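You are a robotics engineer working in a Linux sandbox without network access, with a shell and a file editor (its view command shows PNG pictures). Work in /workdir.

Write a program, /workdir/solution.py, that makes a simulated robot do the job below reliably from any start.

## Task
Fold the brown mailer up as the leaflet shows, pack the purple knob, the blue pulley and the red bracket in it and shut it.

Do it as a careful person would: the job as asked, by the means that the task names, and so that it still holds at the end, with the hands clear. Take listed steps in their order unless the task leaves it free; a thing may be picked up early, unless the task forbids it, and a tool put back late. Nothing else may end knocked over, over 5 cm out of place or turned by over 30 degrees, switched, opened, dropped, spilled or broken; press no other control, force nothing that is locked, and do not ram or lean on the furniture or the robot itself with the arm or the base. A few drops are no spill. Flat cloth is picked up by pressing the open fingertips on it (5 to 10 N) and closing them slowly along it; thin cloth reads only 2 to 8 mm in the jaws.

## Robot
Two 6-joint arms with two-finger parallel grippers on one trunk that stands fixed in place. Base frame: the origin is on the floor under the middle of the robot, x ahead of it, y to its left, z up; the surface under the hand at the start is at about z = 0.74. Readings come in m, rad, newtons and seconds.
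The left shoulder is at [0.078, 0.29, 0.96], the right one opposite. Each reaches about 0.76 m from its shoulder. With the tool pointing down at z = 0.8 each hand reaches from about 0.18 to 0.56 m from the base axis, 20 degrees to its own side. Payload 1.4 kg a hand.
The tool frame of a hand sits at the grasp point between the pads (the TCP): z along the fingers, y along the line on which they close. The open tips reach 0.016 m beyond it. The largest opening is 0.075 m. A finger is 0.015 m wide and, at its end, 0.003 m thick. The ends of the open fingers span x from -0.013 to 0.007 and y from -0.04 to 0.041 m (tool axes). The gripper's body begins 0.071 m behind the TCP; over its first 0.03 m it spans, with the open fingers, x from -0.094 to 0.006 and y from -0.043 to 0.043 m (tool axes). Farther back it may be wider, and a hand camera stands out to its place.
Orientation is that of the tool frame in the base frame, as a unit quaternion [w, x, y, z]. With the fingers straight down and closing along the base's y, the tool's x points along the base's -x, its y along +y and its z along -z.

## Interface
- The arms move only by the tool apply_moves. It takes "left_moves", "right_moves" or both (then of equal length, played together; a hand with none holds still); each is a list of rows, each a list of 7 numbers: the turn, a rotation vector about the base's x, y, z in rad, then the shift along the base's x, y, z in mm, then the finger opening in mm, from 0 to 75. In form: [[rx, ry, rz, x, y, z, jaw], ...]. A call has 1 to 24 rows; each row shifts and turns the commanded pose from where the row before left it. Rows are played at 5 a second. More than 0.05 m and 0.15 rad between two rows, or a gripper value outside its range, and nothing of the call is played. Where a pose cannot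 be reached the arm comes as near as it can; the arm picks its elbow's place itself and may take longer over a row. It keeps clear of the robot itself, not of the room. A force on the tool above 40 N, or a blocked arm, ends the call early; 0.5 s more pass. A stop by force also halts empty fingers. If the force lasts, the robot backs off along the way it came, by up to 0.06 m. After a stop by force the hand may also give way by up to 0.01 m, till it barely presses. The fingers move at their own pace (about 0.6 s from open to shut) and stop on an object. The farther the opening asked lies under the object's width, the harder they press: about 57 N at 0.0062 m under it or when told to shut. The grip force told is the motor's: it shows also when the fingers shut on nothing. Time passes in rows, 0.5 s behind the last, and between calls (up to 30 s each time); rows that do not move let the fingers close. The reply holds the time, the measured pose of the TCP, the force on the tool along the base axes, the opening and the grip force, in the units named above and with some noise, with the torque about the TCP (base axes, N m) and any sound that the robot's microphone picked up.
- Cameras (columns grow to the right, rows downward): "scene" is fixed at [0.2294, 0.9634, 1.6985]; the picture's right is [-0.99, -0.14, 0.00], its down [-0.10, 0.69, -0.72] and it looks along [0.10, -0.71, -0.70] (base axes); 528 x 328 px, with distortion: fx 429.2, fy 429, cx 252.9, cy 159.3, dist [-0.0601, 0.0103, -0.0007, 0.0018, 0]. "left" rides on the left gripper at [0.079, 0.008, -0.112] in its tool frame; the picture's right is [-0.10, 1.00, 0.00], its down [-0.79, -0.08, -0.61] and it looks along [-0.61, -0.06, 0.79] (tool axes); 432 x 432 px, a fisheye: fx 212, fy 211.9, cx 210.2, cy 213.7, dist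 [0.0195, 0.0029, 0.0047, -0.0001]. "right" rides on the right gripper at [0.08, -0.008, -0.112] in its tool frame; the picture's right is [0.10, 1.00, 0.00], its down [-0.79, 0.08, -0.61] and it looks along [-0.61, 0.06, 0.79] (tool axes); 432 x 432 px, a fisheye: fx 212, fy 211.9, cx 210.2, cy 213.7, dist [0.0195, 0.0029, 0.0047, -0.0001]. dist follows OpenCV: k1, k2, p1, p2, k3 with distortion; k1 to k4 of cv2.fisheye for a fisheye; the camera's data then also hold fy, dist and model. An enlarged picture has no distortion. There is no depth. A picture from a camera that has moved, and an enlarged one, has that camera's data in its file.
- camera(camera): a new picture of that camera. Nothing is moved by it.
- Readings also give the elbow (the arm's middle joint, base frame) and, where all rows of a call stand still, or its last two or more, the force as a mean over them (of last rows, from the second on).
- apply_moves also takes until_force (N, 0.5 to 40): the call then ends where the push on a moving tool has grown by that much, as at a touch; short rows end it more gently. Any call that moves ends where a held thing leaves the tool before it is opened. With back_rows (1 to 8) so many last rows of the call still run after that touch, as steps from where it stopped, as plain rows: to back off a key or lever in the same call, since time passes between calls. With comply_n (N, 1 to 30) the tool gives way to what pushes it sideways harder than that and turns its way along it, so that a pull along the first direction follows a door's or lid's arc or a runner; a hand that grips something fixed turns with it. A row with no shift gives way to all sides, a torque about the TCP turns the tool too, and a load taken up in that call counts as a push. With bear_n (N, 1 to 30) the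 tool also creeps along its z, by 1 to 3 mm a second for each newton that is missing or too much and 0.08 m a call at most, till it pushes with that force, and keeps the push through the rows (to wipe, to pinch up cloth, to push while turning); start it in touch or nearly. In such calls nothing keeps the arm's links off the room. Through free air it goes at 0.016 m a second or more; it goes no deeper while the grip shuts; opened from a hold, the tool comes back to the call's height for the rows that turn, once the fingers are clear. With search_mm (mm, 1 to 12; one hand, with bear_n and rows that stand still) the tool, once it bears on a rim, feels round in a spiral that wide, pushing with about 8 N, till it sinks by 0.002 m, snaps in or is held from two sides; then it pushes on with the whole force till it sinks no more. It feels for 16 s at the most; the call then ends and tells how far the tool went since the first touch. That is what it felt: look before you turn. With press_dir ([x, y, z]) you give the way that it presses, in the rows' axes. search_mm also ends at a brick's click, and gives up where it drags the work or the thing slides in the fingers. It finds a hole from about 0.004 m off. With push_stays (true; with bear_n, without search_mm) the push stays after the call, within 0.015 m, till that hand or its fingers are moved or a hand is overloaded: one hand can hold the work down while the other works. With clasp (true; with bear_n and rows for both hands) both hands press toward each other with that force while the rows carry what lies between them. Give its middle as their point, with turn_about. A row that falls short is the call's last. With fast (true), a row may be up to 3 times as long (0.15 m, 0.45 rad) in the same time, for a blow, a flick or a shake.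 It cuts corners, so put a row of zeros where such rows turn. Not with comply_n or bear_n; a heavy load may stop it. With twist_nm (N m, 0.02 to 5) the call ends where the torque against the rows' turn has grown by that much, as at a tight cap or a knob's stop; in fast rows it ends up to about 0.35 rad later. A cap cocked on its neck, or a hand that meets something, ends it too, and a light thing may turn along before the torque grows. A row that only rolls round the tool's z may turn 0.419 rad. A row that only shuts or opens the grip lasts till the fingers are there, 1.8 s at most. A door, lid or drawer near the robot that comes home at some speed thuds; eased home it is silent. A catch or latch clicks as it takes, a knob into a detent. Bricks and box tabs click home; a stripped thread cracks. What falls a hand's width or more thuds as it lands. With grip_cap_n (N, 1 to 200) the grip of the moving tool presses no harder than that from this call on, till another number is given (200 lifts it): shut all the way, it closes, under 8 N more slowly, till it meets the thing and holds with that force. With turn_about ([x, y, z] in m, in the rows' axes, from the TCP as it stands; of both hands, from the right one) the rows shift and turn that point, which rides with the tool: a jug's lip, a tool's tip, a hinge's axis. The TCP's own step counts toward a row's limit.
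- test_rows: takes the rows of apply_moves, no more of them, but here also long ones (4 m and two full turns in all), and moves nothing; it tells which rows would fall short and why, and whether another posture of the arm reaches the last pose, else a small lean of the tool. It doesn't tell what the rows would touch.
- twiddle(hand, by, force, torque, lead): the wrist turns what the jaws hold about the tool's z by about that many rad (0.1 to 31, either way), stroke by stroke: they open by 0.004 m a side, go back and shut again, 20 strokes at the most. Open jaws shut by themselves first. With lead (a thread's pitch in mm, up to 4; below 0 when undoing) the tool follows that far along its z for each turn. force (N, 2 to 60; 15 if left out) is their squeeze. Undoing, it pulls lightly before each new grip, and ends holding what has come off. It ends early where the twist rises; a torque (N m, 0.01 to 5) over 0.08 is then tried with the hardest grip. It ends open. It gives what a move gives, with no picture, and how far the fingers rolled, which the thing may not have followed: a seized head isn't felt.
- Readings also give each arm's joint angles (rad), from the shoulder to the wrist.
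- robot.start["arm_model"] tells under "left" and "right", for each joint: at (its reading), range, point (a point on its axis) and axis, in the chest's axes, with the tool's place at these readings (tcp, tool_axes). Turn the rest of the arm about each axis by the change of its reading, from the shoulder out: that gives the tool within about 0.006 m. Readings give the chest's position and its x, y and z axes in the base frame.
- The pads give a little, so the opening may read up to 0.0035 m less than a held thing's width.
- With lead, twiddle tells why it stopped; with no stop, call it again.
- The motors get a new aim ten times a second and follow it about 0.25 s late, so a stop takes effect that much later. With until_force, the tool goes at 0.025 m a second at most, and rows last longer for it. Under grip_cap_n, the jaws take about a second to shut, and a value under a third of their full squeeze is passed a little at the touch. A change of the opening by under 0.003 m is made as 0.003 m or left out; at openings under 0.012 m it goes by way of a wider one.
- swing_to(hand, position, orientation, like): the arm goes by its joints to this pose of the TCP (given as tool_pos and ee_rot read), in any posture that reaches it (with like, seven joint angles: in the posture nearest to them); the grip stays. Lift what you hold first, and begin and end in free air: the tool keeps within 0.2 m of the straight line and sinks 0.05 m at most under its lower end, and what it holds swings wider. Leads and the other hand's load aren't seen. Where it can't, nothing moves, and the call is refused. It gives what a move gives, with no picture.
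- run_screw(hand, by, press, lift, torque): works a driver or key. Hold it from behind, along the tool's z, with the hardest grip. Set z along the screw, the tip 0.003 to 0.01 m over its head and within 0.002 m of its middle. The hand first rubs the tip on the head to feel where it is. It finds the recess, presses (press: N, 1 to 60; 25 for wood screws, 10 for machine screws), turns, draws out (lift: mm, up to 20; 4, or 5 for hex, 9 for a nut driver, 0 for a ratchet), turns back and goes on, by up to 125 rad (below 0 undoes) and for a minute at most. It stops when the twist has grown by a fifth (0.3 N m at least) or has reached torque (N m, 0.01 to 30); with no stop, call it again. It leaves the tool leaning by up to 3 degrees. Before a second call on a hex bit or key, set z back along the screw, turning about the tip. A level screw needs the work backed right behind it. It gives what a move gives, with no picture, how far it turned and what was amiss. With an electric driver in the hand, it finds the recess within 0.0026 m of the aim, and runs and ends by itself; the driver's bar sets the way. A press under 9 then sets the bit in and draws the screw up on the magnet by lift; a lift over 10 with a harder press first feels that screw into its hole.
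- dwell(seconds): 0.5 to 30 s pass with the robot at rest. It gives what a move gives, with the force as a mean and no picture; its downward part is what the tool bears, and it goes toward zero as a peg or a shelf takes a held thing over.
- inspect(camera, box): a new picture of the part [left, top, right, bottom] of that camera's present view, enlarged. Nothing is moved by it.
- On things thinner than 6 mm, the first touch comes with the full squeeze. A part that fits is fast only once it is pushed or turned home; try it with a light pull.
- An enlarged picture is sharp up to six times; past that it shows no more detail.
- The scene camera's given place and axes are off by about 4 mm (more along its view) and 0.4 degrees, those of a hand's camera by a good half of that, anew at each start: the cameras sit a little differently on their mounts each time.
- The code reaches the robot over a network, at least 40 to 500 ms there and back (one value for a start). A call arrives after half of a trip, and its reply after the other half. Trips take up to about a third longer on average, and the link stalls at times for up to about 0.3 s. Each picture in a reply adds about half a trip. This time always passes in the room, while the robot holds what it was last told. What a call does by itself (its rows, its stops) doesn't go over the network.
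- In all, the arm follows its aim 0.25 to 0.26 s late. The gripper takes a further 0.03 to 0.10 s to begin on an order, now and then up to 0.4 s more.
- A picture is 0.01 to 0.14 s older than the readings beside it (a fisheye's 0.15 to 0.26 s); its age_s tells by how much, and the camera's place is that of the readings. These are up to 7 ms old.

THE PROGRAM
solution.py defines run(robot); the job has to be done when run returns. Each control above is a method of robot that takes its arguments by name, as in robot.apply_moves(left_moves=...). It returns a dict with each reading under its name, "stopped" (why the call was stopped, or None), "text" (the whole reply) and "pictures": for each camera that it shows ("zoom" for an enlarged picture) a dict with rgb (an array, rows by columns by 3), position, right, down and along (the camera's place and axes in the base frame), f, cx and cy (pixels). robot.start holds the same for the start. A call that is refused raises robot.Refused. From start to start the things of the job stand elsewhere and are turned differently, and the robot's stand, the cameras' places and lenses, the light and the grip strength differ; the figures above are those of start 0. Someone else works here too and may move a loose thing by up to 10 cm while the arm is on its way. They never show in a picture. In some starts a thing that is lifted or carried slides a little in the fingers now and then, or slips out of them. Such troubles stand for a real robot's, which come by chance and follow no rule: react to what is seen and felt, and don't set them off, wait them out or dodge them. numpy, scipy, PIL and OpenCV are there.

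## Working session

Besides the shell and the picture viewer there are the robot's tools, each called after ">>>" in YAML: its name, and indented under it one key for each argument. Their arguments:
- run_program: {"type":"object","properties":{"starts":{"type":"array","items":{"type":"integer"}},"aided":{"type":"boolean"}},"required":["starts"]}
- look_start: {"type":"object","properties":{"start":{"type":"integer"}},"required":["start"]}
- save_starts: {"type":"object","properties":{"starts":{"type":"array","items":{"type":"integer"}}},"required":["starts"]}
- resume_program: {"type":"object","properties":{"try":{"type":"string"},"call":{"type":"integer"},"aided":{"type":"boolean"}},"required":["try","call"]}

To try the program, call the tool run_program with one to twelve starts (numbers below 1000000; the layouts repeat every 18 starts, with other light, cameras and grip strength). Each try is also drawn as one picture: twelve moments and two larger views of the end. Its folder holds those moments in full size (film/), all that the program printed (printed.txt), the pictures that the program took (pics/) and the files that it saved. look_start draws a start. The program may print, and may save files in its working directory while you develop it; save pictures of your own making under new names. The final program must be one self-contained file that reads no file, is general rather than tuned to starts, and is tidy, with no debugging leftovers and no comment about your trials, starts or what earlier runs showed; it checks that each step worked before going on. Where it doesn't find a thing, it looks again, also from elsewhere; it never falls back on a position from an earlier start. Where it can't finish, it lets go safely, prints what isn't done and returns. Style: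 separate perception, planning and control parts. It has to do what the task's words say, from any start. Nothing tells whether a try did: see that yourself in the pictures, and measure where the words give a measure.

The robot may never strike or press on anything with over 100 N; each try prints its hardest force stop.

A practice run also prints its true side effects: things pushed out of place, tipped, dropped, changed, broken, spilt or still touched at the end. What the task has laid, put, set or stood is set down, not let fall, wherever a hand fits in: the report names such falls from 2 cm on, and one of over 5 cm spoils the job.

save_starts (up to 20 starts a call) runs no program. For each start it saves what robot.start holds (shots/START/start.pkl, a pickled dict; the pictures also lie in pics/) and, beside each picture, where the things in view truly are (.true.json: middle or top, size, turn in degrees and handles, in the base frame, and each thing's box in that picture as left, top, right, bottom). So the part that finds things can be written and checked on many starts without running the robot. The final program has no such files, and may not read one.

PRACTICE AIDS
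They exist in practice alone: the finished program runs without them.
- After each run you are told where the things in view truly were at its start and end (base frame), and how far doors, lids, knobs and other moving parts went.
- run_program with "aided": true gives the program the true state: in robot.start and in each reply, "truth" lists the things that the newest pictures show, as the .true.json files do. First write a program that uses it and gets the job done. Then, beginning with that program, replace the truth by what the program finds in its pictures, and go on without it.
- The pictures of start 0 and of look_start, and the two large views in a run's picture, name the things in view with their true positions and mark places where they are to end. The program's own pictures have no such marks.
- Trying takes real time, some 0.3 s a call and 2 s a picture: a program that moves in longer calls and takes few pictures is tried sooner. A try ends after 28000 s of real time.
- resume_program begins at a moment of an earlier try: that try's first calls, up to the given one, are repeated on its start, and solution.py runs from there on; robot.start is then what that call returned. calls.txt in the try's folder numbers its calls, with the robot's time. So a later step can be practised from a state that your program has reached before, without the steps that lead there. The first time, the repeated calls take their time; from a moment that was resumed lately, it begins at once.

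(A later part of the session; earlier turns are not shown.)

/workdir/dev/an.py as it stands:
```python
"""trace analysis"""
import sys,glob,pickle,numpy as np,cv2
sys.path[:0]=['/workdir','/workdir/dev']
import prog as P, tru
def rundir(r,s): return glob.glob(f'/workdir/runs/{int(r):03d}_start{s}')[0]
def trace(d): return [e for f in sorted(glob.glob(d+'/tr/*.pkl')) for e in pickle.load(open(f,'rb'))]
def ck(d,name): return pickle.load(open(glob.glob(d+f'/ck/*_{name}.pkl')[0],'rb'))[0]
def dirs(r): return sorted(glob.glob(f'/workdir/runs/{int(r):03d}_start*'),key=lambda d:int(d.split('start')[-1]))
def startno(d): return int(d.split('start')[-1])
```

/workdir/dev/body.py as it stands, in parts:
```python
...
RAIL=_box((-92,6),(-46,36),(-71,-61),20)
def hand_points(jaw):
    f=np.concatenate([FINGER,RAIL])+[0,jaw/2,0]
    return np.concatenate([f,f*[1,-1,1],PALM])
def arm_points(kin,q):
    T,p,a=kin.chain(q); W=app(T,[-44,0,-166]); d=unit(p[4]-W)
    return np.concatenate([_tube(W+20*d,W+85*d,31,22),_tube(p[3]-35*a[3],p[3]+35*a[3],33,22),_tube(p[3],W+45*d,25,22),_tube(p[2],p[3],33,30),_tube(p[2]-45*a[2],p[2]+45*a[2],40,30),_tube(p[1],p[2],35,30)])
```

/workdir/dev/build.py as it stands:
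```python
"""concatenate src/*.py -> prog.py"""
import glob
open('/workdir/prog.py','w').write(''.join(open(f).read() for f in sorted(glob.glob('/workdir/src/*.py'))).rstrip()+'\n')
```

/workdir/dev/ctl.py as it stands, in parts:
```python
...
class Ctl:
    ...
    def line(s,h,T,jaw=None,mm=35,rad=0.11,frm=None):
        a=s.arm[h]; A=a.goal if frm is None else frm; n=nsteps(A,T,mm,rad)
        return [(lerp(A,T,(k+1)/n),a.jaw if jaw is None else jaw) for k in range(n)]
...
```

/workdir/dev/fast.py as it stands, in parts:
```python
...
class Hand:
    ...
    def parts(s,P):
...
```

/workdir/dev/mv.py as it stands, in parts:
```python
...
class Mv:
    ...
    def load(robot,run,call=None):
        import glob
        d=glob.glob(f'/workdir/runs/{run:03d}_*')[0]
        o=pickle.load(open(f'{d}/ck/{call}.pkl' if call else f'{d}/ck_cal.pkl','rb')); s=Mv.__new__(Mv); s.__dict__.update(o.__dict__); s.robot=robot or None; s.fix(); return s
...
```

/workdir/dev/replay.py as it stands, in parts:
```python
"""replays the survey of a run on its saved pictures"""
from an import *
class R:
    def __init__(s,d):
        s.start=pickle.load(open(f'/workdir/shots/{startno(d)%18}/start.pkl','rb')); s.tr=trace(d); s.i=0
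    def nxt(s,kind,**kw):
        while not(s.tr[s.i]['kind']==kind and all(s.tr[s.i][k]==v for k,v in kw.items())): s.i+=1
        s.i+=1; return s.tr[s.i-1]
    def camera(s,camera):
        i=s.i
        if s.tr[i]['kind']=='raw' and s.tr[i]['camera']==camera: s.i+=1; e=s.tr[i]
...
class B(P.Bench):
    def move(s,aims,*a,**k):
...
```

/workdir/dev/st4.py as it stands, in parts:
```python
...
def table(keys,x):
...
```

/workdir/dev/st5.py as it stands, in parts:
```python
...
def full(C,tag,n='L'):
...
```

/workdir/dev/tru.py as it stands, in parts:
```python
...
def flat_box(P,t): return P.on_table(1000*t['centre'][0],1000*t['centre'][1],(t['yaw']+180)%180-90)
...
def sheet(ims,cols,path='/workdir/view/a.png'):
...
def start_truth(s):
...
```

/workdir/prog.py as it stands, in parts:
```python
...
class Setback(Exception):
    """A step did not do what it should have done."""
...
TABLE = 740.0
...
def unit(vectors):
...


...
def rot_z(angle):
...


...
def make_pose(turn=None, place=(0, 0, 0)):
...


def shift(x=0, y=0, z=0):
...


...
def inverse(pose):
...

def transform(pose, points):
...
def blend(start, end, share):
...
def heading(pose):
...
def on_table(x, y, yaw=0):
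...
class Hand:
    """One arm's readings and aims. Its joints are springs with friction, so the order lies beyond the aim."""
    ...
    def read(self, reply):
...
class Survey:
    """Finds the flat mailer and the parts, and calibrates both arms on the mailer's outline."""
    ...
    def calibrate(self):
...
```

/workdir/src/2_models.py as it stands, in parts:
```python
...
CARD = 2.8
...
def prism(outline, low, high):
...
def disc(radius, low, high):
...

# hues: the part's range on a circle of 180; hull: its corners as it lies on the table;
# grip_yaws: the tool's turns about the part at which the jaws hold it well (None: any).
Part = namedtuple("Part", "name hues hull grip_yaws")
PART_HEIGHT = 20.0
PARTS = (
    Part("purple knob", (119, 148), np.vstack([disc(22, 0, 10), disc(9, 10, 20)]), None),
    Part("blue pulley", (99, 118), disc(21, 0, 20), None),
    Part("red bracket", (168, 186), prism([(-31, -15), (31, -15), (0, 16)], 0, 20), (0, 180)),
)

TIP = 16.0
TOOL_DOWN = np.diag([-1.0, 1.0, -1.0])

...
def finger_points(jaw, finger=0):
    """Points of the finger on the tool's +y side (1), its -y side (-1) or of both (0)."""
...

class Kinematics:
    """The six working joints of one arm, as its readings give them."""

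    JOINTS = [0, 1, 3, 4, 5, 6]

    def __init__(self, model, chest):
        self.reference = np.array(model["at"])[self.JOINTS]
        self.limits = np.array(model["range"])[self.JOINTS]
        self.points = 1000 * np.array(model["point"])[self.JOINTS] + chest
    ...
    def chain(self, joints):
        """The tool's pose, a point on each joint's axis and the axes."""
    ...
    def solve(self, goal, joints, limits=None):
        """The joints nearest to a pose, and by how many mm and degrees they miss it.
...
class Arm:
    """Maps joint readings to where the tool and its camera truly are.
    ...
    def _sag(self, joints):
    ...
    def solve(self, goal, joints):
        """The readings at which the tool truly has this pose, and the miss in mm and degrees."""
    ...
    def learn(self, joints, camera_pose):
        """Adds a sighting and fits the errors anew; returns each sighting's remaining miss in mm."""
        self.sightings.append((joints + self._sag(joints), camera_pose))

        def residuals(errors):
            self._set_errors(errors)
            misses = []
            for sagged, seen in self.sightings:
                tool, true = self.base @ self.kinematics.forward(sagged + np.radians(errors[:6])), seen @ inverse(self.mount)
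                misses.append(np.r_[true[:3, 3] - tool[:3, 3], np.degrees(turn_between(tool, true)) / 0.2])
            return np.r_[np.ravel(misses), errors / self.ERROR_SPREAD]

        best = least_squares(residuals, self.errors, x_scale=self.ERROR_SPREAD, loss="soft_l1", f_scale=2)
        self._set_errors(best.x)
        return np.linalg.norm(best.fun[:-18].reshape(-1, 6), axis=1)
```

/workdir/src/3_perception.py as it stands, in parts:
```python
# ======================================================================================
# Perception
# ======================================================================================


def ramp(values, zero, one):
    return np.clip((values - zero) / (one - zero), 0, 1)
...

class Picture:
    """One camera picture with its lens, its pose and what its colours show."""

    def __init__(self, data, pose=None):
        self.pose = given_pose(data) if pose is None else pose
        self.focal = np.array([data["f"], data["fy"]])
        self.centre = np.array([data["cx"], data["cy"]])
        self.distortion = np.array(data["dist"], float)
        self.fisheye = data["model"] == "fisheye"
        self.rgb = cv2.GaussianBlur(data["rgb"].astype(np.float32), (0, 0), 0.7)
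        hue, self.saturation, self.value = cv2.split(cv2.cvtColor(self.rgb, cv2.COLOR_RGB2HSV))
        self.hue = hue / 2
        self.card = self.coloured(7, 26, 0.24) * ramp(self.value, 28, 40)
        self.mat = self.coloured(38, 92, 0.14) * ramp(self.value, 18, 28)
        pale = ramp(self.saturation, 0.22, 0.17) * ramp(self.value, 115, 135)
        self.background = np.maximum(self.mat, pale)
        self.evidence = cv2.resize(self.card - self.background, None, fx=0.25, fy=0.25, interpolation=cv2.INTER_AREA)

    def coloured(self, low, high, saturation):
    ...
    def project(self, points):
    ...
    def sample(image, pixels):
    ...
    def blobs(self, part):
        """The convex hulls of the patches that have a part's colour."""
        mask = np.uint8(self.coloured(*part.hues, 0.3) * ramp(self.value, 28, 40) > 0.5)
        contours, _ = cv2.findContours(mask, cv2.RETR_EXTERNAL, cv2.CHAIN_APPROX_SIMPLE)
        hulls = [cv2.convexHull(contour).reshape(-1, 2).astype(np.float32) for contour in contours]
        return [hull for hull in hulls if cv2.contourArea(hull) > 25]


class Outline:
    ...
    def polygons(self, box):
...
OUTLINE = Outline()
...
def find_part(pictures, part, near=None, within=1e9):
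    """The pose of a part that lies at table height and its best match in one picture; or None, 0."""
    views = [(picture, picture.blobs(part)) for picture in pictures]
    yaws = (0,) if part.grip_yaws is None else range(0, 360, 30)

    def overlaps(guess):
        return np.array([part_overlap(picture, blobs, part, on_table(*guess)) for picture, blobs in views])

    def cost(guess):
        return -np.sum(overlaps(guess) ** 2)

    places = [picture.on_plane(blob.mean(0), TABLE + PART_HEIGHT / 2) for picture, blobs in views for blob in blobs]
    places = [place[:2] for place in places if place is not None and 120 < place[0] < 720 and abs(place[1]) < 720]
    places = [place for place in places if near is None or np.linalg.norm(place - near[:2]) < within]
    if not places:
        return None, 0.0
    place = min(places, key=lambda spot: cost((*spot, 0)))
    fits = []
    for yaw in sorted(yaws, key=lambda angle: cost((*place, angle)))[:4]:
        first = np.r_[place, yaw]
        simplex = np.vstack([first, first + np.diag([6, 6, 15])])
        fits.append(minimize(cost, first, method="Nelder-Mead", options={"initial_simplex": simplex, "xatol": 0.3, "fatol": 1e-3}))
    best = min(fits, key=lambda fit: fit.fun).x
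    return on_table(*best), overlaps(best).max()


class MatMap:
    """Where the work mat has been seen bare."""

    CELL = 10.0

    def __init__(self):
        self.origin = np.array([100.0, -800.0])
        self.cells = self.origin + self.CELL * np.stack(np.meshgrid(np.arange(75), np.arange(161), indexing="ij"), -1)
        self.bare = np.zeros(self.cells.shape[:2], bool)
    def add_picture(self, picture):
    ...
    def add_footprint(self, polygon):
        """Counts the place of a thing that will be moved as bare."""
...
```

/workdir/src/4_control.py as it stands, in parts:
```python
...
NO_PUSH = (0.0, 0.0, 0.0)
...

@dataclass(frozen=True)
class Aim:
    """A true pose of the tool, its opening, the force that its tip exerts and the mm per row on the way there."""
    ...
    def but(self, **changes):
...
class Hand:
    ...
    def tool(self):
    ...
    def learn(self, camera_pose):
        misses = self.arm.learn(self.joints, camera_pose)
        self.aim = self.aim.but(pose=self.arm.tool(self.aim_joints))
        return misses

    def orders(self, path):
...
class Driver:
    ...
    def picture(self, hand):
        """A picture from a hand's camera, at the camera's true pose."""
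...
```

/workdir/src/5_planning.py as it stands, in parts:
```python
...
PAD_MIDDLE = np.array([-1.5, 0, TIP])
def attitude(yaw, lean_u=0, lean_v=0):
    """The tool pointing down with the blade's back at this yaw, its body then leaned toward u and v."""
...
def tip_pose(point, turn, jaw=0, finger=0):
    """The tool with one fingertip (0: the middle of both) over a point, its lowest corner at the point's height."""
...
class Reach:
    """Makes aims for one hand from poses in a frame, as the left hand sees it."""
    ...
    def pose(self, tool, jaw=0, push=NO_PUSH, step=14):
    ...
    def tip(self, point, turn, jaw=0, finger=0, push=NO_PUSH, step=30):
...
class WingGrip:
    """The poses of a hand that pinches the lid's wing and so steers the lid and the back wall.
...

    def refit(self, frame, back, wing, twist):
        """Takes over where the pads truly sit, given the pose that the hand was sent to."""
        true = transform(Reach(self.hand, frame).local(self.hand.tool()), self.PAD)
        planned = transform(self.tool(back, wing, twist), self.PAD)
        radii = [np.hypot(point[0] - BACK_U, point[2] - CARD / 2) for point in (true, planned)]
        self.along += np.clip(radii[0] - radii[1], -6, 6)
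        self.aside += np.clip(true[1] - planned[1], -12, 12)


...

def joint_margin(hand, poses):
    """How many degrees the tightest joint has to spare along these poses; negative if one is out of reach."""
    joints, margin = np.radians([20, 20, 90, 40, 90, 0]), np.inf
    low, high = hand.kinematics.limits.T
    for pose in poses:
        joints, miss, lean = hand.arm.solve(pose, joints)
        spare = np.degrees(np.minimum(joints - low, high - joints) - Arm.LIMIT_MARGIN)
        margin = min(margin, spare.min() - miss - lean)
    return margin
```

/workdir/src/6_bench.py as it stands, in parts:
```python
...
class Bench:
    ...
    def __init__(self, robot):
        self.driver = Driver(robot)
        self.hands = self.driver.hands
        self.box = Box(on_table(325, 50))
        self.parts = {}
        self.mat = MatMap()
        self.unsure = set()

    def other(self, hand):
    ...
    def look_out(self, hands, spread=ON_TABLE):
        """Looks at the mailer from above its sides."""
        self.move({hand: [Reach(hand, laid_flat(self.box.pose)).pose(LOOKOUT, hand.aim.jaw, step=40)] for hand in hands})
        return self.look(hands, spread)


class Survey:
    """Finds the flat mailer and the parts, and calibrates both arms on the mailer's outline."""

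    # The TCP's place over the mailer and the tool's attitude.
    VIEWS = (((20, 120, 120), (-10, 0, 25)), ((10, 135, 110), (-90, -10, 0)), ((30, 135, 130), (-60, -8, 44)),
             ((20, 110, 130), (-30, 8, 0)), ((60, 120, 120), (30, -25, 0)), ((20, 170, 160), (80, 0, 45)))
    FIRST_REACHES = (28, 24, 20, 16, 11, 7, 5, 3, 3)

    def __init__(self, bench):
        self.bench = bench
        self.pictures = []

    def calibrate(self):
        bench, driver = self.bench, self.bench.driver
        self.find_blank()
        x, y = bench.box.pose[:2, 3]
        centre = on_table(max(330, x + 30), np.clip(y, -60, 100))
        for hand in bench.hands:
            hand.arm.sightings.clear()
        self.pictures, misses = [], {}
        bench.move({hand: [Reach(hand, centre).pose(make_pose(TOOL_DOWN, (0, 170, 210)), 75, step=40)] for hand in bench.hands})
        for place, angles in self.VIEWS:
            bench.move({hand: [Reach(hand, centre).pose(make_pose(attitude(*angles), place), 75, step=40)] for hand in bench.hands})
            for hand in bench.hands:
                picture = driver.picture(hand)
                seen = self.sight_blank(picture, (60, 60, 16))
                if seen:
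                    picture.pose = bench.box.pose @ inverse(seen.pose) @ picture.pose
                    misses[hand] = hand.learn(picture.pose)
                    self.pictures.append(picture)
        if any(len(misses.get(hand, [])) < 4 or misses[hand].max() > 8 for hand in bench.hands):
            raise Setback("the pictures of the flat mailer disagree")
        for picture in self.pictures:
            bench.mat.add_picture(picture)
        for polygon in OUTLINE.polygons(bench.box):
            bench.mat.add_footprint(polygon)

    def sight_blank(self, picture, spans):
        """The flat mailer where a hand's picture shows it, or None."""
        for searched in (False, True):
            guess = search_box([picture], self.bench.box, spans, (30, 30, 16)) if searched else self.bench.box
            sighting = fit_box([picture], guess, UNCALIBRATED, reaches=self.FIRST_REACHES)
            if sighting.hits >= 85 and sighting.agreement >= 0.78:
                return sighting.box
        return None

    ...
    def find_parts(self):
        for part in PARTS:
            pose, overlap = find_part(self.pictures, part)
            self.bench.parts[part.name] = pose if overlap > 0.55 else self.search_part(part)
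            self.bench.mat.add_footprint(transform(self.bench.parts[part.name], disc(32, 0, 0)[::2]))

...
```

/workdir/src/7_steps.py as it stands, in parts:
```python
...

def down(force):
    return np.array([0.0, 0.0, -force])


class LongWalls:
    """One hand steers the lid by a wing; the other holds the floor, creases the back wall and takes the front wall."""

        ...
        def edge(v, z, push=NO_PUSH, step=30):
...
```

```bash
cd /workdir && python3 - <<'E'
import re
p='src/3_perception.py'; s=open(p).read()
s=s.replace('''class Picture:
    """One camera''','''def balanced(rgb):
    """Takes the camera's colour cast out, by the card that is in view; glare stays as it is."""
    hue, saturation, value = cv2.split(cv2.cvtColor(rgb, cv2.COLOR_RGB2HSV))
    card = rgb[(np.abs(hue - 33) < 10) & (saturation > 0.2) & (value > 90) & (value < 245)]
    if len(card) < 1500:
        return rgb
    gains = np.clip(CARD_COLOUR / np.median(card / card[:, 1:2], 0), 0.88, 1.13)
    return np.float32(rgb * (1 + (gains - 1) * ramp(value, 252, 235)[..., None]))


class Picture:
    """One camera''')
s=s.replace('''# ======================================================================================


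def ramp''','''# ======================================================================================

CARD_COLOUR = np.array([1.22, 1.0, 0.73])


def ramp''')
s=s.replace('''cv2.GaussianBlur(data["rgb"].astype(np.float32), (0, 0), 0.7)''','''balanced(cv2.GaussianBlur(data["rgb"].astype(np.float32), (0, 0), 0.7))''')
s=s.replace('''        self.card = self.coloured(7, 26, 0.24) * ramp(self.value, 28, 40)
        self.mat = self.coloured(38, 92, 0.14) * ramp(self.value, 18, 28)
        pale = ramp(self.saturation, 0.22, 0.17) * ramp(self.value, 115, 135)
''','''        glaring_card = self.coloured(10, 33, 0.13) * ramp(self.value, 240, 252)
        self.card = np.maximum(self.coloured(7, 26, 0.24) * ramp(self.value, 28, 40), glaring_card)
        self.mat = self.coloured(38, 92, 0.14) * ramp(self.value, 18, 28)
        pale = ramp(self.saturation, 0.22, 0.17) * ramp(self.value, 115, 135) * (1 - glaring_card)
''')
s=s.replace('''        contours, _ = cv2.findContours(mask, cv2.RETR_EXTERNAL''','''        mask = cv2.erode(mask, cv2.getStructuringElement(cv2.MORPH_CROSS, (3, 3)))
        contours, _ = cv2.findContours(mask, cv2.RETR_EXTERNAL''')
s=s.replace("if cv2.contourArea(hull) > 25]","if cv2.contourArea(hull) > 15]")
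s=s.replace("for yaw in sorted(yaws, key=lambda angle: cost((*place, angle)))[:4]:","for yaw in yaws:").replace("range(0, 360, 30)\n\n    def overlaps","range(0, 360, 40)\n\n    def overlaps")
open(p,'w').write(s)
E
python3 dev/build.py; cat > /tmp/a6.py <<'E'
import sys,time; sys.path.insert(0,'/workdir/dev')
from replay import *
fit0=P.fit_box; l0=P.Hand.learn
for d in dirs(61):
    s=startno(d); b=B(R(d)); sv=P.Survey(b); log=[]; M={}; t=tru.start_truth(s); t0=time.time()
    def fit(*a,**k): r=fit0(*a,**k); log.append(r); return r
    def learn(h,c): M[h.name[0]]=m=l0(h,c); return m
    P.fit_box=fit; P.Hand.learn=learn
    try: sv.calibrate()
    except P.Setback as e: print(e)
    T=tru.flat_box(P,t['brown mailer']); o=[]
    for p in P.PARTS:
        q=t[p.name]; m,ov=P.find_part(sv.pictures,p); rel=P.transform(P.inverse(b.box.pose),P.transform(m,[0,-15 if p.grip_yaws else 0,0]))-P.transform(P.inverse(T),1000*np.array(q['centre']))
        o.append(tru.fmt(rel[:2])+f'/{ov:.2f}'+(f' yaw {(P.heading(m)-135-q["yaw"]+180)%360-180:.0f}' if p.grip_yaws else ''))
    print(s,{k:tru.fmt(v) for k,v in M.items()},[(r.hits,round(r.agreement,2)) for r in log[2:] if r.hits<85 or r.agreement<.82],*o,f'{time.time()-t0:.1f}s')
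E
python3 /tmp/a6.py 2>&1 | sed 's/np.float64//g'
```

```text
0 {'l': '3,4,1,3,1,3', 'r': '1,2,1,2,1,1'} [] 0,2/0.88 1,1/0.98 4,2/0.90 yaw 2 2.6s
1 {'l': '2,2,1,1,1,2', 'r': '1,2,1,2,0,1'} [] 0,1/0.91 1,0/0.95 -1,-3/0.86 yaw -3 2.3s
2 {'l': '3,3,1,2,1,2', 'r': '1,1,1,2,1,1'} [] 2,1/0.88 4,1/0.85 -1,-1/0.86 yaw -4 2.3s
3 {'l': '1,1,1,2,1,1', 'r': '1,1,2,1,1,1'} [] 3,1/0.84 -2,-1/0.93 -1,3/0.90 yaw -0 2.6s
6 {'l': '2,1,2,2,1,2', 'r': '1,1,1,1,1'} [(138, (0.78)), (98, (0.73)), (98, (0.73))] 0,2/0.90 2,0/0.95 1,-1/0.83 yaw -4 2.1s
9 {'l': '2,2,1,2,2,1', 'r': '3,1,1,2,1,1'} [] -1,1/0.92 0,2/0.89 -1,3/0.89 yaw 0 2.2s
10 {'l': '1,4,1,3,2,3', 'r': '1,1,1,2,1'} [(80, (0.96)), (80, (0.96))] 0,3/0.88 2,2/0.92 5,2/0.92 yaw -2 2.1s
12 {'l': '3,5,5,5,2,2', 'r': '2,1,2,2,1,1'} [] 2,1/0.85 0,-1/0.96 4,-5/0.91 yaw -2 2.5s
14 {'l': '1,2,1,2,1,2', 'r': '2,1,1,1,1,1'} [] 1,1/0.92 3,-1/0.93 2,3/0.90 yaw -3 2.2s
15 {'l': '2,2,3,2,2', 'r': '2,1,2,1'} [(83, (1.0)), (83, (1.0)), (32, (1.0)), (32, (1.0)), (58, (1.0)), (58, (1.0))] -2,8/0.74 2,0/0.95 3,0/0.94 yaw -2 2.2s
16 {'l': '2,2,1,2,1,1', 'r': '1,1,1,1,1,1'} [] 3,1/0.91 -1,-2/0.91 0,-5/0.87 yaw 8 2.1s
the pictures of the flat mailer disagree
17 {'l': '2,1,2,3,11,2', 'r': '1,2,1,1,1,1'} [] -1,2/0.88 2,0/0.90 -1,2/0.87 yaw 1 2.5s
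```

```bash
cd /workdir && python3 - <<'E'
def sub(p,*pairs):
    s=open(p).read()
    for a,b in zip(pairs[::2],pairs[1::2]):
        assert s.count(a)==1,(p,a,s.count(a)); s=s.replace(a,b)
    open(p,'w').write(s)
open('dev/ed.py','w').write('''def sub(p,*pairs):
    p='/workdir/src/'+p; s=open(p).read()
    for a,b in zip(pairs[::2],pairs[1::2]):
        assert s.count(a)==1,(p,a,s.count(a)); s=s.replace(a,b)
    open(p,'w').write(s)
def between(p,a,b,new):
    p='/workdir/src/'+p; s=open(p).read(); assert s.count(a)==1,(p,a,s.count(a)); i=s.index(a); j=s.index(b,i) if b else len(s)
    open(p,'w').write(s[:i]+new+s[j:])
''')
import sys; sys.path.insert(0,'dev')
from ed import *
between('2_models.py','# hues: the part','TIP = 16.0','''# hues: the part's range on a circle of 180; hull: its corners as it lies on the table;
# grip_yaws: the tool's turns about the part at which the jaws hold it well (None: any);
# widths: what the jaws may read on it; slot: its place in the box.
Part = namedtuple("Part", "name hues hull grip_yaws widths slot")
PART_HEIGHT, PART_RADIUS = 20.0, 30.0
PARTS = (
    Part("purple knob", (119, 148), np.vstack([disc(22, 0, 10), disc(9, 10, 20)]), None, (12, 49), (7, 0)),
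    Part("blue pulley", (99, 118), disc(21, 0, 20), None, (30, 46), (-16, -39)),
    Part("red bracket", (168, 186), prism([(-31, -15), (31, -15), (0, 16)], 0, 20), (0, 180), (20, 46), (-14, 39)),
)

''')
sub('2_models.py','''class Kinematics:''','''def hand_points(jaw):
    """Points on the fingers, the gripper's body, the wrist and the camera in tool axes."""
    half = max(46, 36 + jaw / 2)
    body = prism(itertools.product((-96, -60, -26, 8), (-half, 0, half)), -96, -61)
    wrist = np.vstack([disc(32, low, low + 35)[::3] for low in (-145, -200)]) + [-44, 0, 0]
    camera = prism(itertools.product((66, 98), (-24, 24)), -138, -100)
    return np.vstack([finger_points(jaw)[::7], body, wrist, camera])


class Kinematics:''',
'''        self.sightings.append((joints + self._sag(joints), camera_pose))

        def residuals''','''        self.sightings.append((joints + self._sag(joints), camera_pose))
        return self._fit()

    def forget_worst(self):
        del self.sightings[self._fit().argmax()]
        return self._fit()

    def _fit(self):
        def residuals''')
between('3_perception.py','class MatMap:',None,'''class TableMap:
    """A marked area of the table."""

    CELL = 10.0
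    ORIGIN = np.array([100.0, -800.0])
    CELLS = ORIGIN + CELL * np.stack(np.meshgrid(np.arange(75), np.arange(161), indexing="ij"), -1)

    def __init__(self):
        self.marked = np.zeros(self.CELLS.shape[:2], bool)

    def mark_bare_mat(self, picture):
        points = np.concatenate([self.CELLS, np.full((*self.marked.shape, 1), TABLE)], -1)
        steep = unit(picture.pose[:3, 3] - points)[..., 2] > 0.3
        self.marked |= steep & (picture.sample(picture.mat, picture.project(points)) > 0.7)

    def mark_hull(self, points, grow=0):
        cells = np.int32(np.round((np.asarray(points)[:, :2] - self.ORIGIN) / self.CELL))
        mask = cv2.fillConvexPoly(np.zeros(self.marked.shape, np.uint8), cv2.convexHull(cells[:, ::-1].copy()), 1)
        self.marked |= cv2.dilate(mask, np.ones((2 * grow + 1, 2 * grow + 1), np.uint8)) > 0

    def depth(self, points):
        """How far each point lies inside the marked area; negative outside it."""
        area = cv2.morphologyEx(np.uint8(self.marked), cv2.MORPH_CLOSE, np.ones((3, 3), np.uint8))
        distance = cv2.distanceTransform(area, cv2.DIST_L2, 5) - cv2.distanceTransform(1 - area, cv2.DIST_L2, 5)
        index = np.round((np.asarray(points)[..., :2] - self.ORIGIN) / self.CELL).astype(int)
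        index = np.clip(index, 0, np.array(area.shape) - 1)
        return self.CELL * (distance - np.sign(distance) / 2)[index[..., 0], index[..., 1]]


''')
sub('4_control.py','''        self.aim = self.aim.but(pose=self.arm.tool(self.aim_joints))
        return misses
''','''        self.aim = self.aim.but(pose=self.arm.tool(self.aim_joints))
        return misses
''','''@dataclass(frozen=True)
class Aim:''','''def down(force):
    return np.array([0.0, 0.0, -force])


@dataclass(frozen=True)
class Aim:''')
sub('7_steps.py','''def down(force):
    return np.array([0.0, 0.0, -force])


''','')
sub('5_planning.py','''    def refit(self, frame, back, wing, twist):''','''    def pry(self, frame, v, z, push=NO_PUSH, step=30):
        """The outer finger's pad at the flat wing's edge."""
        return Reach(self.hand, frame).tip((197, v, z), attitude(0, -18, 8), 46, 1, push, step)

    def fork(self, frame, v, z, step=8):
        """The open jaws round the wing's raised edge."""
        turn = self.tool(0, 35, self.first_twist(frame))[:3, :3]
        return Reach(self.hand, frame).pose(make_pose(turn, [185, v, z] - turn @ (PAD_MIDDLE + [0, 15, 0])), 30, step=step)

    def raising(self, frame, back):
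        """The aim while the back wall comes up for the first time."""
        wing = np.interp(back, [20, 45, 60, 75, 98], [35, 30, 25, 18, 10])
        twist = np.interp(back, [20, 45, 60, 75, 98], [-14, -5, 10, 18, 22]) + self.first_twist(frame) + 14
        return self.aim(frame, back, wing, twist)

    def first_twist(self, frame):
        """The wrist cannot point the fingers back at the robot."""
        return -14 + np.clip(self.hand.side * heading(frame) + 5, -20, 0)

    def refit(self, frame, back, wing, twist):''')
between('5_planning.py','def joint_margin',None,'''def pressing(hand, frame, u, v, turn):
    """The aims above a spot of the mailer, on it and pressing it; the attitude is in base axes."""
    reach = Reach(hand, shift(*transform(Reach(hand, frame).frame, (u, v, 0))))
    return [reach.tip((0, 0, 30), turn), reach.tip((0, 0, CARD), turn, step=10), reach.tip((0, 0, CARD), turn, push=down(19))]


def pressing_lid(hand, frame):
    return pressing(hand, frame, 165, 10, attitude(0, -18, 22))


def pressing_floor(hand, frame):
    """The way of holding the floor down that fits where the mailer lies close to the trunk."""
    return pressing(hand, frame, max(-30, 255 - frame[0, 3]), 0, attitude(-90, -5, 35))


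@dataclass(frozen=True)
class Grasp:
    """How a hand stands on a part: its yaw in base axes and its lean toward its camera."""
    hand: Hand
    yaw: float
    lean: float

    def aim(self, place, height, jaw=0, push=NO_PUSH, step=30):
        turn = rot_z(self.yaw) @ attitude(0, -self.lean)
        return Aim(tip_pose(np.r_[place[:2], TABLE + height], turn), jaw, np.array(push), step)


class Room:
    """What the arms keep clear of: the trunk, all that is not bare mat, loose parts and the open box."""

    TRUNK_FRONT, TRUNK_TOP = 160, 850
    BOX_BLOCKS = (((0, 0, 0), (66, 102, 62)), ((72, 0, 0), (24, 138, 235)))
    PACKING_LEAN, OPENING = 28, 64

    def __init__(self, mat, parts=(), box=None):
        self.mat, self.parts, self.box = mat, list(parts), box

    def clearance(self, points):
        height, on_mat = points[:, 2] - TABLE, self.mat.depth(points)
        gaps = [np.maximum(on_mat, height - np.clip(70 - 0.8 * on_mat, 70, 150)),
                np.linalg.norm(np.maximum(points[:, ::2] - [self.TRUNK_FRONT, self.TRUNK_TOP], 0), axis=1) - 30]
        gaps += [np.maximum(np.linalg.norm(points[:, :2] - part[:2, 3], axis=1) - PART_RADIUS, height - PART_HEIGHT)
                 for part in self.parts]
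        if self.box is not None:
            local = transform(inverse(self.box), points)
            gaps += [(np.abs(local - middle) - half).max(1) for middle, half in self.BOX_BLOCKS]
        return np.min(gaps, 0)

    def margin(self, hand, aims):
        """The least room in mm that the arm has at these aims; a degree to a joint's limit counts as 3 mm."""
        joints, margins = np.radians([20, 20, 90, 40, 90, 0]), []
        low, high = hand.kinematics.limits.T
        for aim in aims:
            joints, miss, lean = hand.arm.solve(aim.pose, joints)
            spare = np.degrees(np.minimum(joints - low, high - joints) - Arm.LIMIT_MARGIN).min()
            axes = hand.kinematics.chain(joints)[1]
            margins += [3 * (spare - miss - lean), self.clearance(transform(aim.pose, hand_points(aim.jaw))).min(),
                        self.clearance(np.linspace(axes[2], axes[3], 6)).min() - 35]
        return min(margins)

    def best_grasp(self, hand, place, yaws, leans=(28, 14, 38, 0)):
        """The grasp nearest to the one that packing needs that has room enough, and its margin."""
        def awkwardness(grasp):
            return 0.3 * abs(grasp.lean - self.PACKING_LEAN) + 0.04 * abs(grasp.yaw)

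        best, best_margin, best_merit = None, 0, -np.inf
        for grasp in sorted((Grasp(hand, yaw, lean) for yaw in yaws for lean in leans), key=awkwardness):
            if 16 - awkwardness(grasp) <= best_merit:
                break
            margin = self.margin(hand, [grasp.aim(place, height, self.OPENING) for height in (2, 70)])
            if min(margin, 16) - awkwardness(grasp) > best_merit:
                best, best_margin, best_merit = grasp, margin, min(margin, 16) - awkwardness(grasp)
        return best, best_margin

    def carrying_height(self, start, end):
        way = np.c_[np.linspace(start[:2], end[:2], 12), np.full(12, TABLE + 40)]
        return 40 if self.mat.depth(way).min() > 35 else 100


ANY_YAW = range(-100, 101, 20)


def grip_yaws(part, pose):
    if part.grip_yaws is None:
        return ANY_YAW
    return [(heading(pose) + yaw + 180) % 360 - 180 for yaw in part.grip_yaws]


class Layout:
    """Which hand leads, where the mailer lies for each side and for packing, and where the parts can wait."""

    FOLDING_X, PACKING_X = 395, 372
    FLAPS = prism([(u, side * v) for u, v in ((-120, 152), (-58, 222), (58, 222), (120, 152)) for side in (1, -1)], 0, 0)
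    HAND_ROOM = prism(itertools.product((-130, 120), (0, 275)), 0, 0)

    def __init__(self, hands, mat, start):
        self.hands, self.mat = hands, mat
        self.leader, self.follower = max(itertools.permutations(hands), key=lambda pair: self.lead_margin(*pair, start))
        self.first, self.second = (self.folding_place(hand) for hand in (self.leader, self.follower))
        self.packing = on_table(self.PACKING_X, np.clip((self.first + self.second)[1, 3] / 2, -50, 50))
        self.busy = TableMap()
        for before, after in ((start, self.first), (self.first, self.second), (self.second, self.packing)):
            for share in np.linspace(0.1, 1, 10):
                self.busy.mark_hull(transform(blend(before, after, share), self.FLAPS))
        for hand, place in ((self.leader, self.first), (self.follower, self.second)):
            self.busy.mark_hull(transform(Reach(hand, place).frame, self.HAND_ROOM))
        points = np.vstack([transform(aim.pose, hand_points(aim.jaw)) for aim in self.wing_aims(self.leader, start)])
        self.busy.mark_hull(points[points[:, 2] < TABLE + PART_HEIGHT + 10])

    @staticmethod
    def wing_aims(hand, start):
        grip = WingGrip(hand)
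        return [grip.pry(start, 146, 0), grip.fork(start, 150, 30), grip.fork(start, 142, 6), grip.raising(start, 0),
                grip.raising(start, 70)]

    def lead_margin(self, hand, helper, start):
        room = Room(self.mat)
        return min(room.margin(hand, self.wing_aims(hand, start)),
                   room.margin(helper, pressing_lid(helper, start)[:1] + pressing_floor(helper, start)[:2]) + 10)

    def folding_place(self, hand):
        """Near the robot's middle, with bare mat under both flaps and under the hand that folds one."""
        needed = np.array([(u, hand.side * v) for u in range(-90, 91, 15) for v in range(-240, 341, 10)])

        def cost(y):
            return np.mean(self.mat.depth(needed + (self.FOLDING_X, y)) < 5) + (y / 1000) ** 2

        return on_table(self.FOLDING_X, min(range(-120, 121, 5), key=cost))

    def hand_for(self, pose):
        return self.hands[int(pose[1, 3] < self.packing[1, 3])]

    def in_the_way(self, part, pose):
        later = Room(self.mat, box=self.packing)
        return (self.busy.depth(pose[:3, 3]) > -PART_RADIUS
                or later.best_grasp(self.hand_for(pose), pose[:3, 3], grip_yaws(part, pose))[1] < 0)

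    def waiting_place(self, grasp, origin, others):
        """A free place near by, out of the way, where the part can be taken again; and how to set it down there."""
        hand, spots = grasp.hand, TableMap.CELLS[::2, ::2].reshape(-1, 2)
        reach = np.linalg.norm(spots - hand.kinematics.points[0, :2], axis=1)
        spots = spots[(reach < 590) & (spots[:, 0] > 210) & (hand.side * (spots[:, 1] - self.packing[1, 3]) > 170)]
        free = np.min([self.mat.depth(spots) - PART_RADIUS, -self.busy.depth(spots) - PART_RADIUS]
                      + [np.linalg.norm(spots - other[:2, 3], axis=1) - 75 for other in others], 0)
        merits = np.minimum(free, 15) - np.linalg.norm(spots - origin[:2], axis=1) / 40
        later, options = Room(self.mat, others, self.packing), []
        for index in np.argsort(-merits)[:40]:
            setting, margin = later.best_grasp(hand, spots[index], ANY_YAW, (grasp.lean,))
            options.append((min(margin, free[index]), spots[index], setting))
            if options[-1][0] > 10:
                break
        return max(options, key=lambda option: option[0])[1:]


''')
sub('6_bench.py','self.mat = MatMap()','self.mat = TableMap()',
'bench.mat.add_picture(picture)','bench.mat.mark_bare_mat(picture)','bench.mat.add_footprint(polygon)','bench.mat.mark_hull(polygon, grow=1)',
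'self.bench.mat.add_footprint(transform(self.bench.parts[part.name], disc(32, 0, 0)[::2]))','self.bench.mat.mark_hull(transform(self.bench.parts[part.name], part.hull), grow=2)',
'((60, 120, 120), (30, -25, 0))','((50, 130, 135), (0, -25, 6))',
'''make_pose(attitude(*angles), place), 75, step=40)] for hand in bench.hands})''','''make_pose(attitude(*angles), place), 75, step=40)] for hand in bench.hands},
                       wait=2)''',
'''        if any(len(misses.get(hand, [])) < 4 or misses[hand].max() > 8 for hand in bench.hands):
            raise Setback("the pictures of the flat mailer disagree")
''','''        for hand in bench.hands:
            if len(misses.get(hand, [])) > 4 and misses[hand].max() > 6:
                misses[hand] = hand.arm.forget_worst()
            if len(misses.get(hand, [])) < 4 or misses[hand].max() > 6:
                raise Setback("the pictures of the flat mailer disagree")
''','sighting.hits >= 85 and sighting.agreement >= 0.78','sighting.hits >= 75 and sighting.agreement >= 0.72',
'''hand.aim.jaw, step=40)] for hand in hands})''','''hand.aim.jaw, step=40)] for hand in hands}, wait=1)''')
E
python3 dev/build.py; cat > /tmp/a7.py <<'E'
import sys,time; sys.path.insert(0,'/workdir/dev')
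from replay import *
B_={}
for d in dirs(61):
    s=startno(d); b=B(R(d)); sv=P.Survey(b); sv.calibrate(); sv.find_parts(); b.driver.robot=None; b.__class__=P.Bench; B_[s]=b
pickle.dump(B_,open('/workdir/dev/benches.pkl','wb'))
E
python3 /tmp/a7.py; cat > /tmp/a8.py <<'E'
import sys,time; sys.path.insert(0,'/workdir/dev')
from an import *
ims=[]
for s,b in pickle.load(open('/workdir/dev/benches.pkl','rb')).items():
    t0=time.time(); L=P.Layout(b.hands,b.mat,b.box.pose); o=[]; parts=dict(b.parts); moves=[]
    lm=[L.lead_margin(*pr,b.box.pose) for pr in (b.hands,b.hands[::-1])]
    for p in P.PARTS:
        m=parts[p.name]; others=[v for k,v in parts.items() if k!=p.name]; h=L.hand_for(m)
        if L.in_the_way(p,m):
            g,mg=P.Room(b.mat,others).best_grasp(h,m[:3,3],P.grip_yaws(p,m)); spot,g2=L.waiting_place(g,m[:3,3],others); parts[p.name]=P.on_table(*spot,P.heading(m)+g2.yaw-g.yaw); moves.append((m[:3,3],spot))
            o.append(f'{p.name[0]}:{g.yaw:.0f}/{g.lean}[{mg:.0f}]->{tru.fmt(spot)}')
    for p in P.PARTS:
        m=parts[p.name]; g,mg=P.Room(b.mat,[v for k,v in parts.items() if k!=p.name],L.packing).best_grasp(L.hand_for(m),m[:3,3],P.grip_yaws(p,m)); o.append(f'({g.yaw:.0f}/{g.lean}[{mg:.0f}])')
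    print(s,L.leader.name[0],tru.fmt(lm),'Y',tru.fmt([L.first[1,3],L.second[1,3],L.packing[1,3]]),*o,f'{time.time()-t0:.1f}s')
    X,Y=np.meshgrid(np.arange(800,100,-4),np.arange(650,-650,-4),indexing='ij'); G=np.stack([X,Y],-1); c=b.mat.depth(G)
    im=np.dstack([120*(c<0),100*(c>0),110*(L.busy.depth(G)>0)]).astype(np.uint8); px=lambda p:(int((650-p[1])/4),int((800-p[0])/4))
    for Q in P.OUTLINE.polygons(b.box): cv2.polylines(im,[np.int32([px(p) for p in Q])],True,(60,160,220),1)
    for m in parts.values(): cv2.circle(im,px(m[:3,3]),6,(255,255,255),1)
    for a,c in moves: cv2.line(im,px(a),px(c),(0,255,255),1)
    cv2.putText(im,str(s),(4,20),0,0.7,(0,255,255),2); ims.append(im)
tru.sheet(ims,4)
E
python3 /tmp/a8.py
```

```text
0 l -1,-15 Y 0,70,35 p:40/28[15]->580,300 b:-60/28[29]->520,-280 r:87/0[18]->580,-200 (20/38[15]) (-100/28[16]) (80/28[31]) 1.3s
1 r 25,31 Y 0,-90,-45 p:20/28[25]->580,180 b:-20/28[25]->520,-380 r:-68/28[24]->280,-340 (0/28[15]) (-100/28[25]) (-100/28[15]) 0.5s
2 r 15,37 Y -35,-115,-50 p:20/28[15]->620,140 b:-20/28[15]->500,-380 (20/28[6]) (-100/28[35]) (-80/28[37]) 5.2s
3 r 15,35 Y 15,-50,-18 b:0/28[40]->580,-260 r:-73/28[45]->360,-320 (60/38[10]) (-20/28[14]) (-80/28[15]) 2.1s
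6 r 15,23 Y 70,0,35 p:0/28[25]->580,280 b:0/28[14]->300,-260 r:-19/28[30]->580,-180 (20/28[25]) (-80/28[15]) (0/28[25]) 0.5s
9 l -8,-15 Y 0,55,28 p:0/28[55]->580,260 r:9/28[5]->320,-280 (0/28[25]) (0/28[15]) (-60/28[15]) 0.3s
10 r -55,19 Y 115,15,50 p:80/38[10]->500,360 b:0/28[25]->560,-200 r:-45/38[9]->540,-300 (80/28[15]) (-20/28[15]) (-80/28[23]) 1.4s
12 r -45,-36 Y 10,-50,-20 b:100/28[10]->500,-320 r:37/14[22]->580,-240 (0/28[25]) (0/14[18]) (0/28[32]) 1.3s
14 r -5,49 Y 70,0,35 p:80/28[25]->580,300 b:-40/28[17]->320,-280 r:-18/28[5]->560,-240 (80/28[25]) (-80/28[15]) (0/28[15]) 0.7s
15 r -98,-63 Y 120,105,50 p:0/28[-30]->580,320 b:0/28[39]->640,240 r:-32/14[-13]->580,-260 (80/28[20]) (-20/28[26]) (-80/14[15]) 1.7s
16 r -1,1 Y 70,0,35 p:20/28[25]->580,280 b:-80/28[15]->520,-280 r:31/0[-23]->300,-260 (20/28[25]) (-100/28[15]) (-80/38[10]) 1.3s
17 l 35,5 Y -95,0,-48 r:65/0[32]->560,-320 (80/28[15]) (-100/28[7]) (80/14[22]) 1.0s
```

View /workdir/view/a.png

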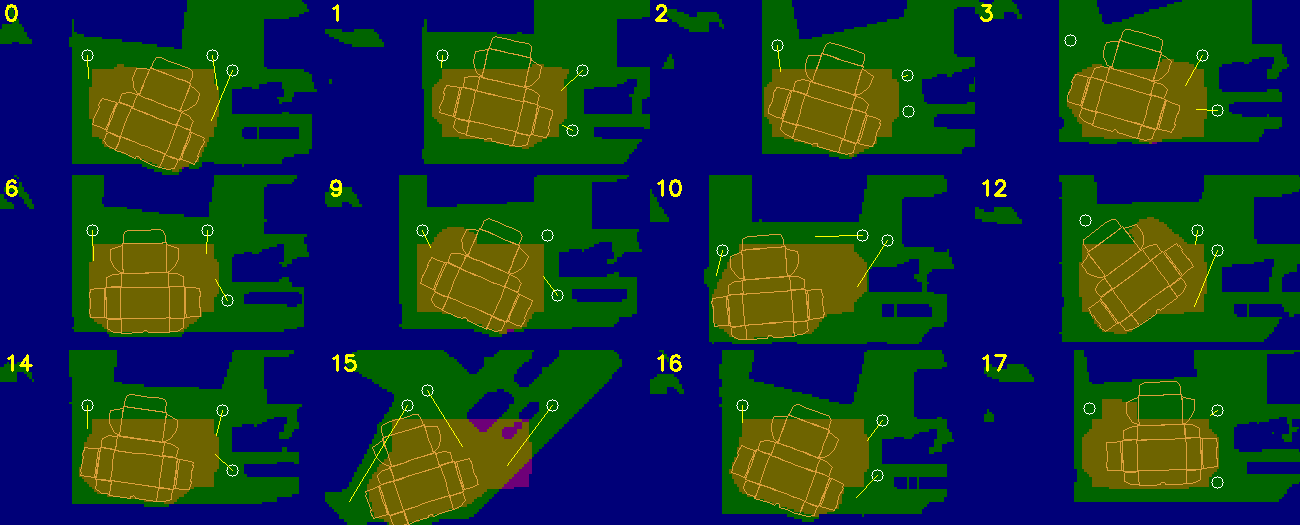

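```bash
cd /workdir && cat > /tmp/a9.py <<'E'
import sys,time; sys.path.insert(0,'/workdir/dev')
from an import *
B=pickle.load(open('/workdir/dev/benches.pkl','rb'))
def det(room,h,aims):
    o=[]; q=np.radians([20,20,90,40,90,0]); lo,hi=h.kinematics.limits.T
    for a in aims:
        q,miss,lean=h.arm.solve(a.pose,q); sp=np.degrees(np.minimum(q-lo,hi-q)-.05); c=room.clearance(P.transform(a.pose,P.hand_points(a.jaw))); i=c.argmin()
        o.append((f'j{sp.argmin()+1}:{sp.min()-miss-lean:.0f}' if sp.min()<3 or miss>1 else '')+(f' c{c.min():.0f}@{tru.fmt(P.transform(a.pose,P.hand_points(a.jaw))[i])}' if c.min()<3 else ''))
    return '|'.join(o)
for s in (0,9,12,15,16,10):
    b=B[s]; room=P.Room(b.mat); F=b.box.pose
    for h,g in (b.hands,b.hands[::-1]):
        print(s,h.name[0],det(room,h,P.Layout.wing_aims(h,F)),' ## ',det(room,g,P.pressing_lid(g,F)[:1]+P.pressing_floor(g,F)[:2]))
E
python3 /tmp/a9.py
```

```text
0 l ||||j5:-0  ##  ||
0 r | c-6@406,-295,816| c-15@409,-288,792|| c-14@176,-189,830  ##  ||
9 l ||||j5:-3  ##  ||
9 r | c-14@451,-309,816| c-15@455,-302,792||  ##  ||
12 l | c-38@384,359,816| c-45@389,352,792| c-25@406,326,792| c-0@190,196,830  ##  ||
12 r j3:-12||||j5:-5  ##  ||
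15 l  c-23@419,500,804| c-88@416,581,796| c-98@402,597,792| c-81@410,567,792|j6:-1 c-27@163,514,830  ##  j3:-10||
15 r j3:-21| c-6@543,56,822| c-23@541,64,798||  ##  ||
16 l ||||j4:-0  ##  ||
16 r |||| c1@191,-147,830  ##  ||
10 l | c-38@496,474,816| c-55@496,467,792| c-25@497,435,792| c-32@285,460,814  ##  ||
10 r ||||  ##  ||
```

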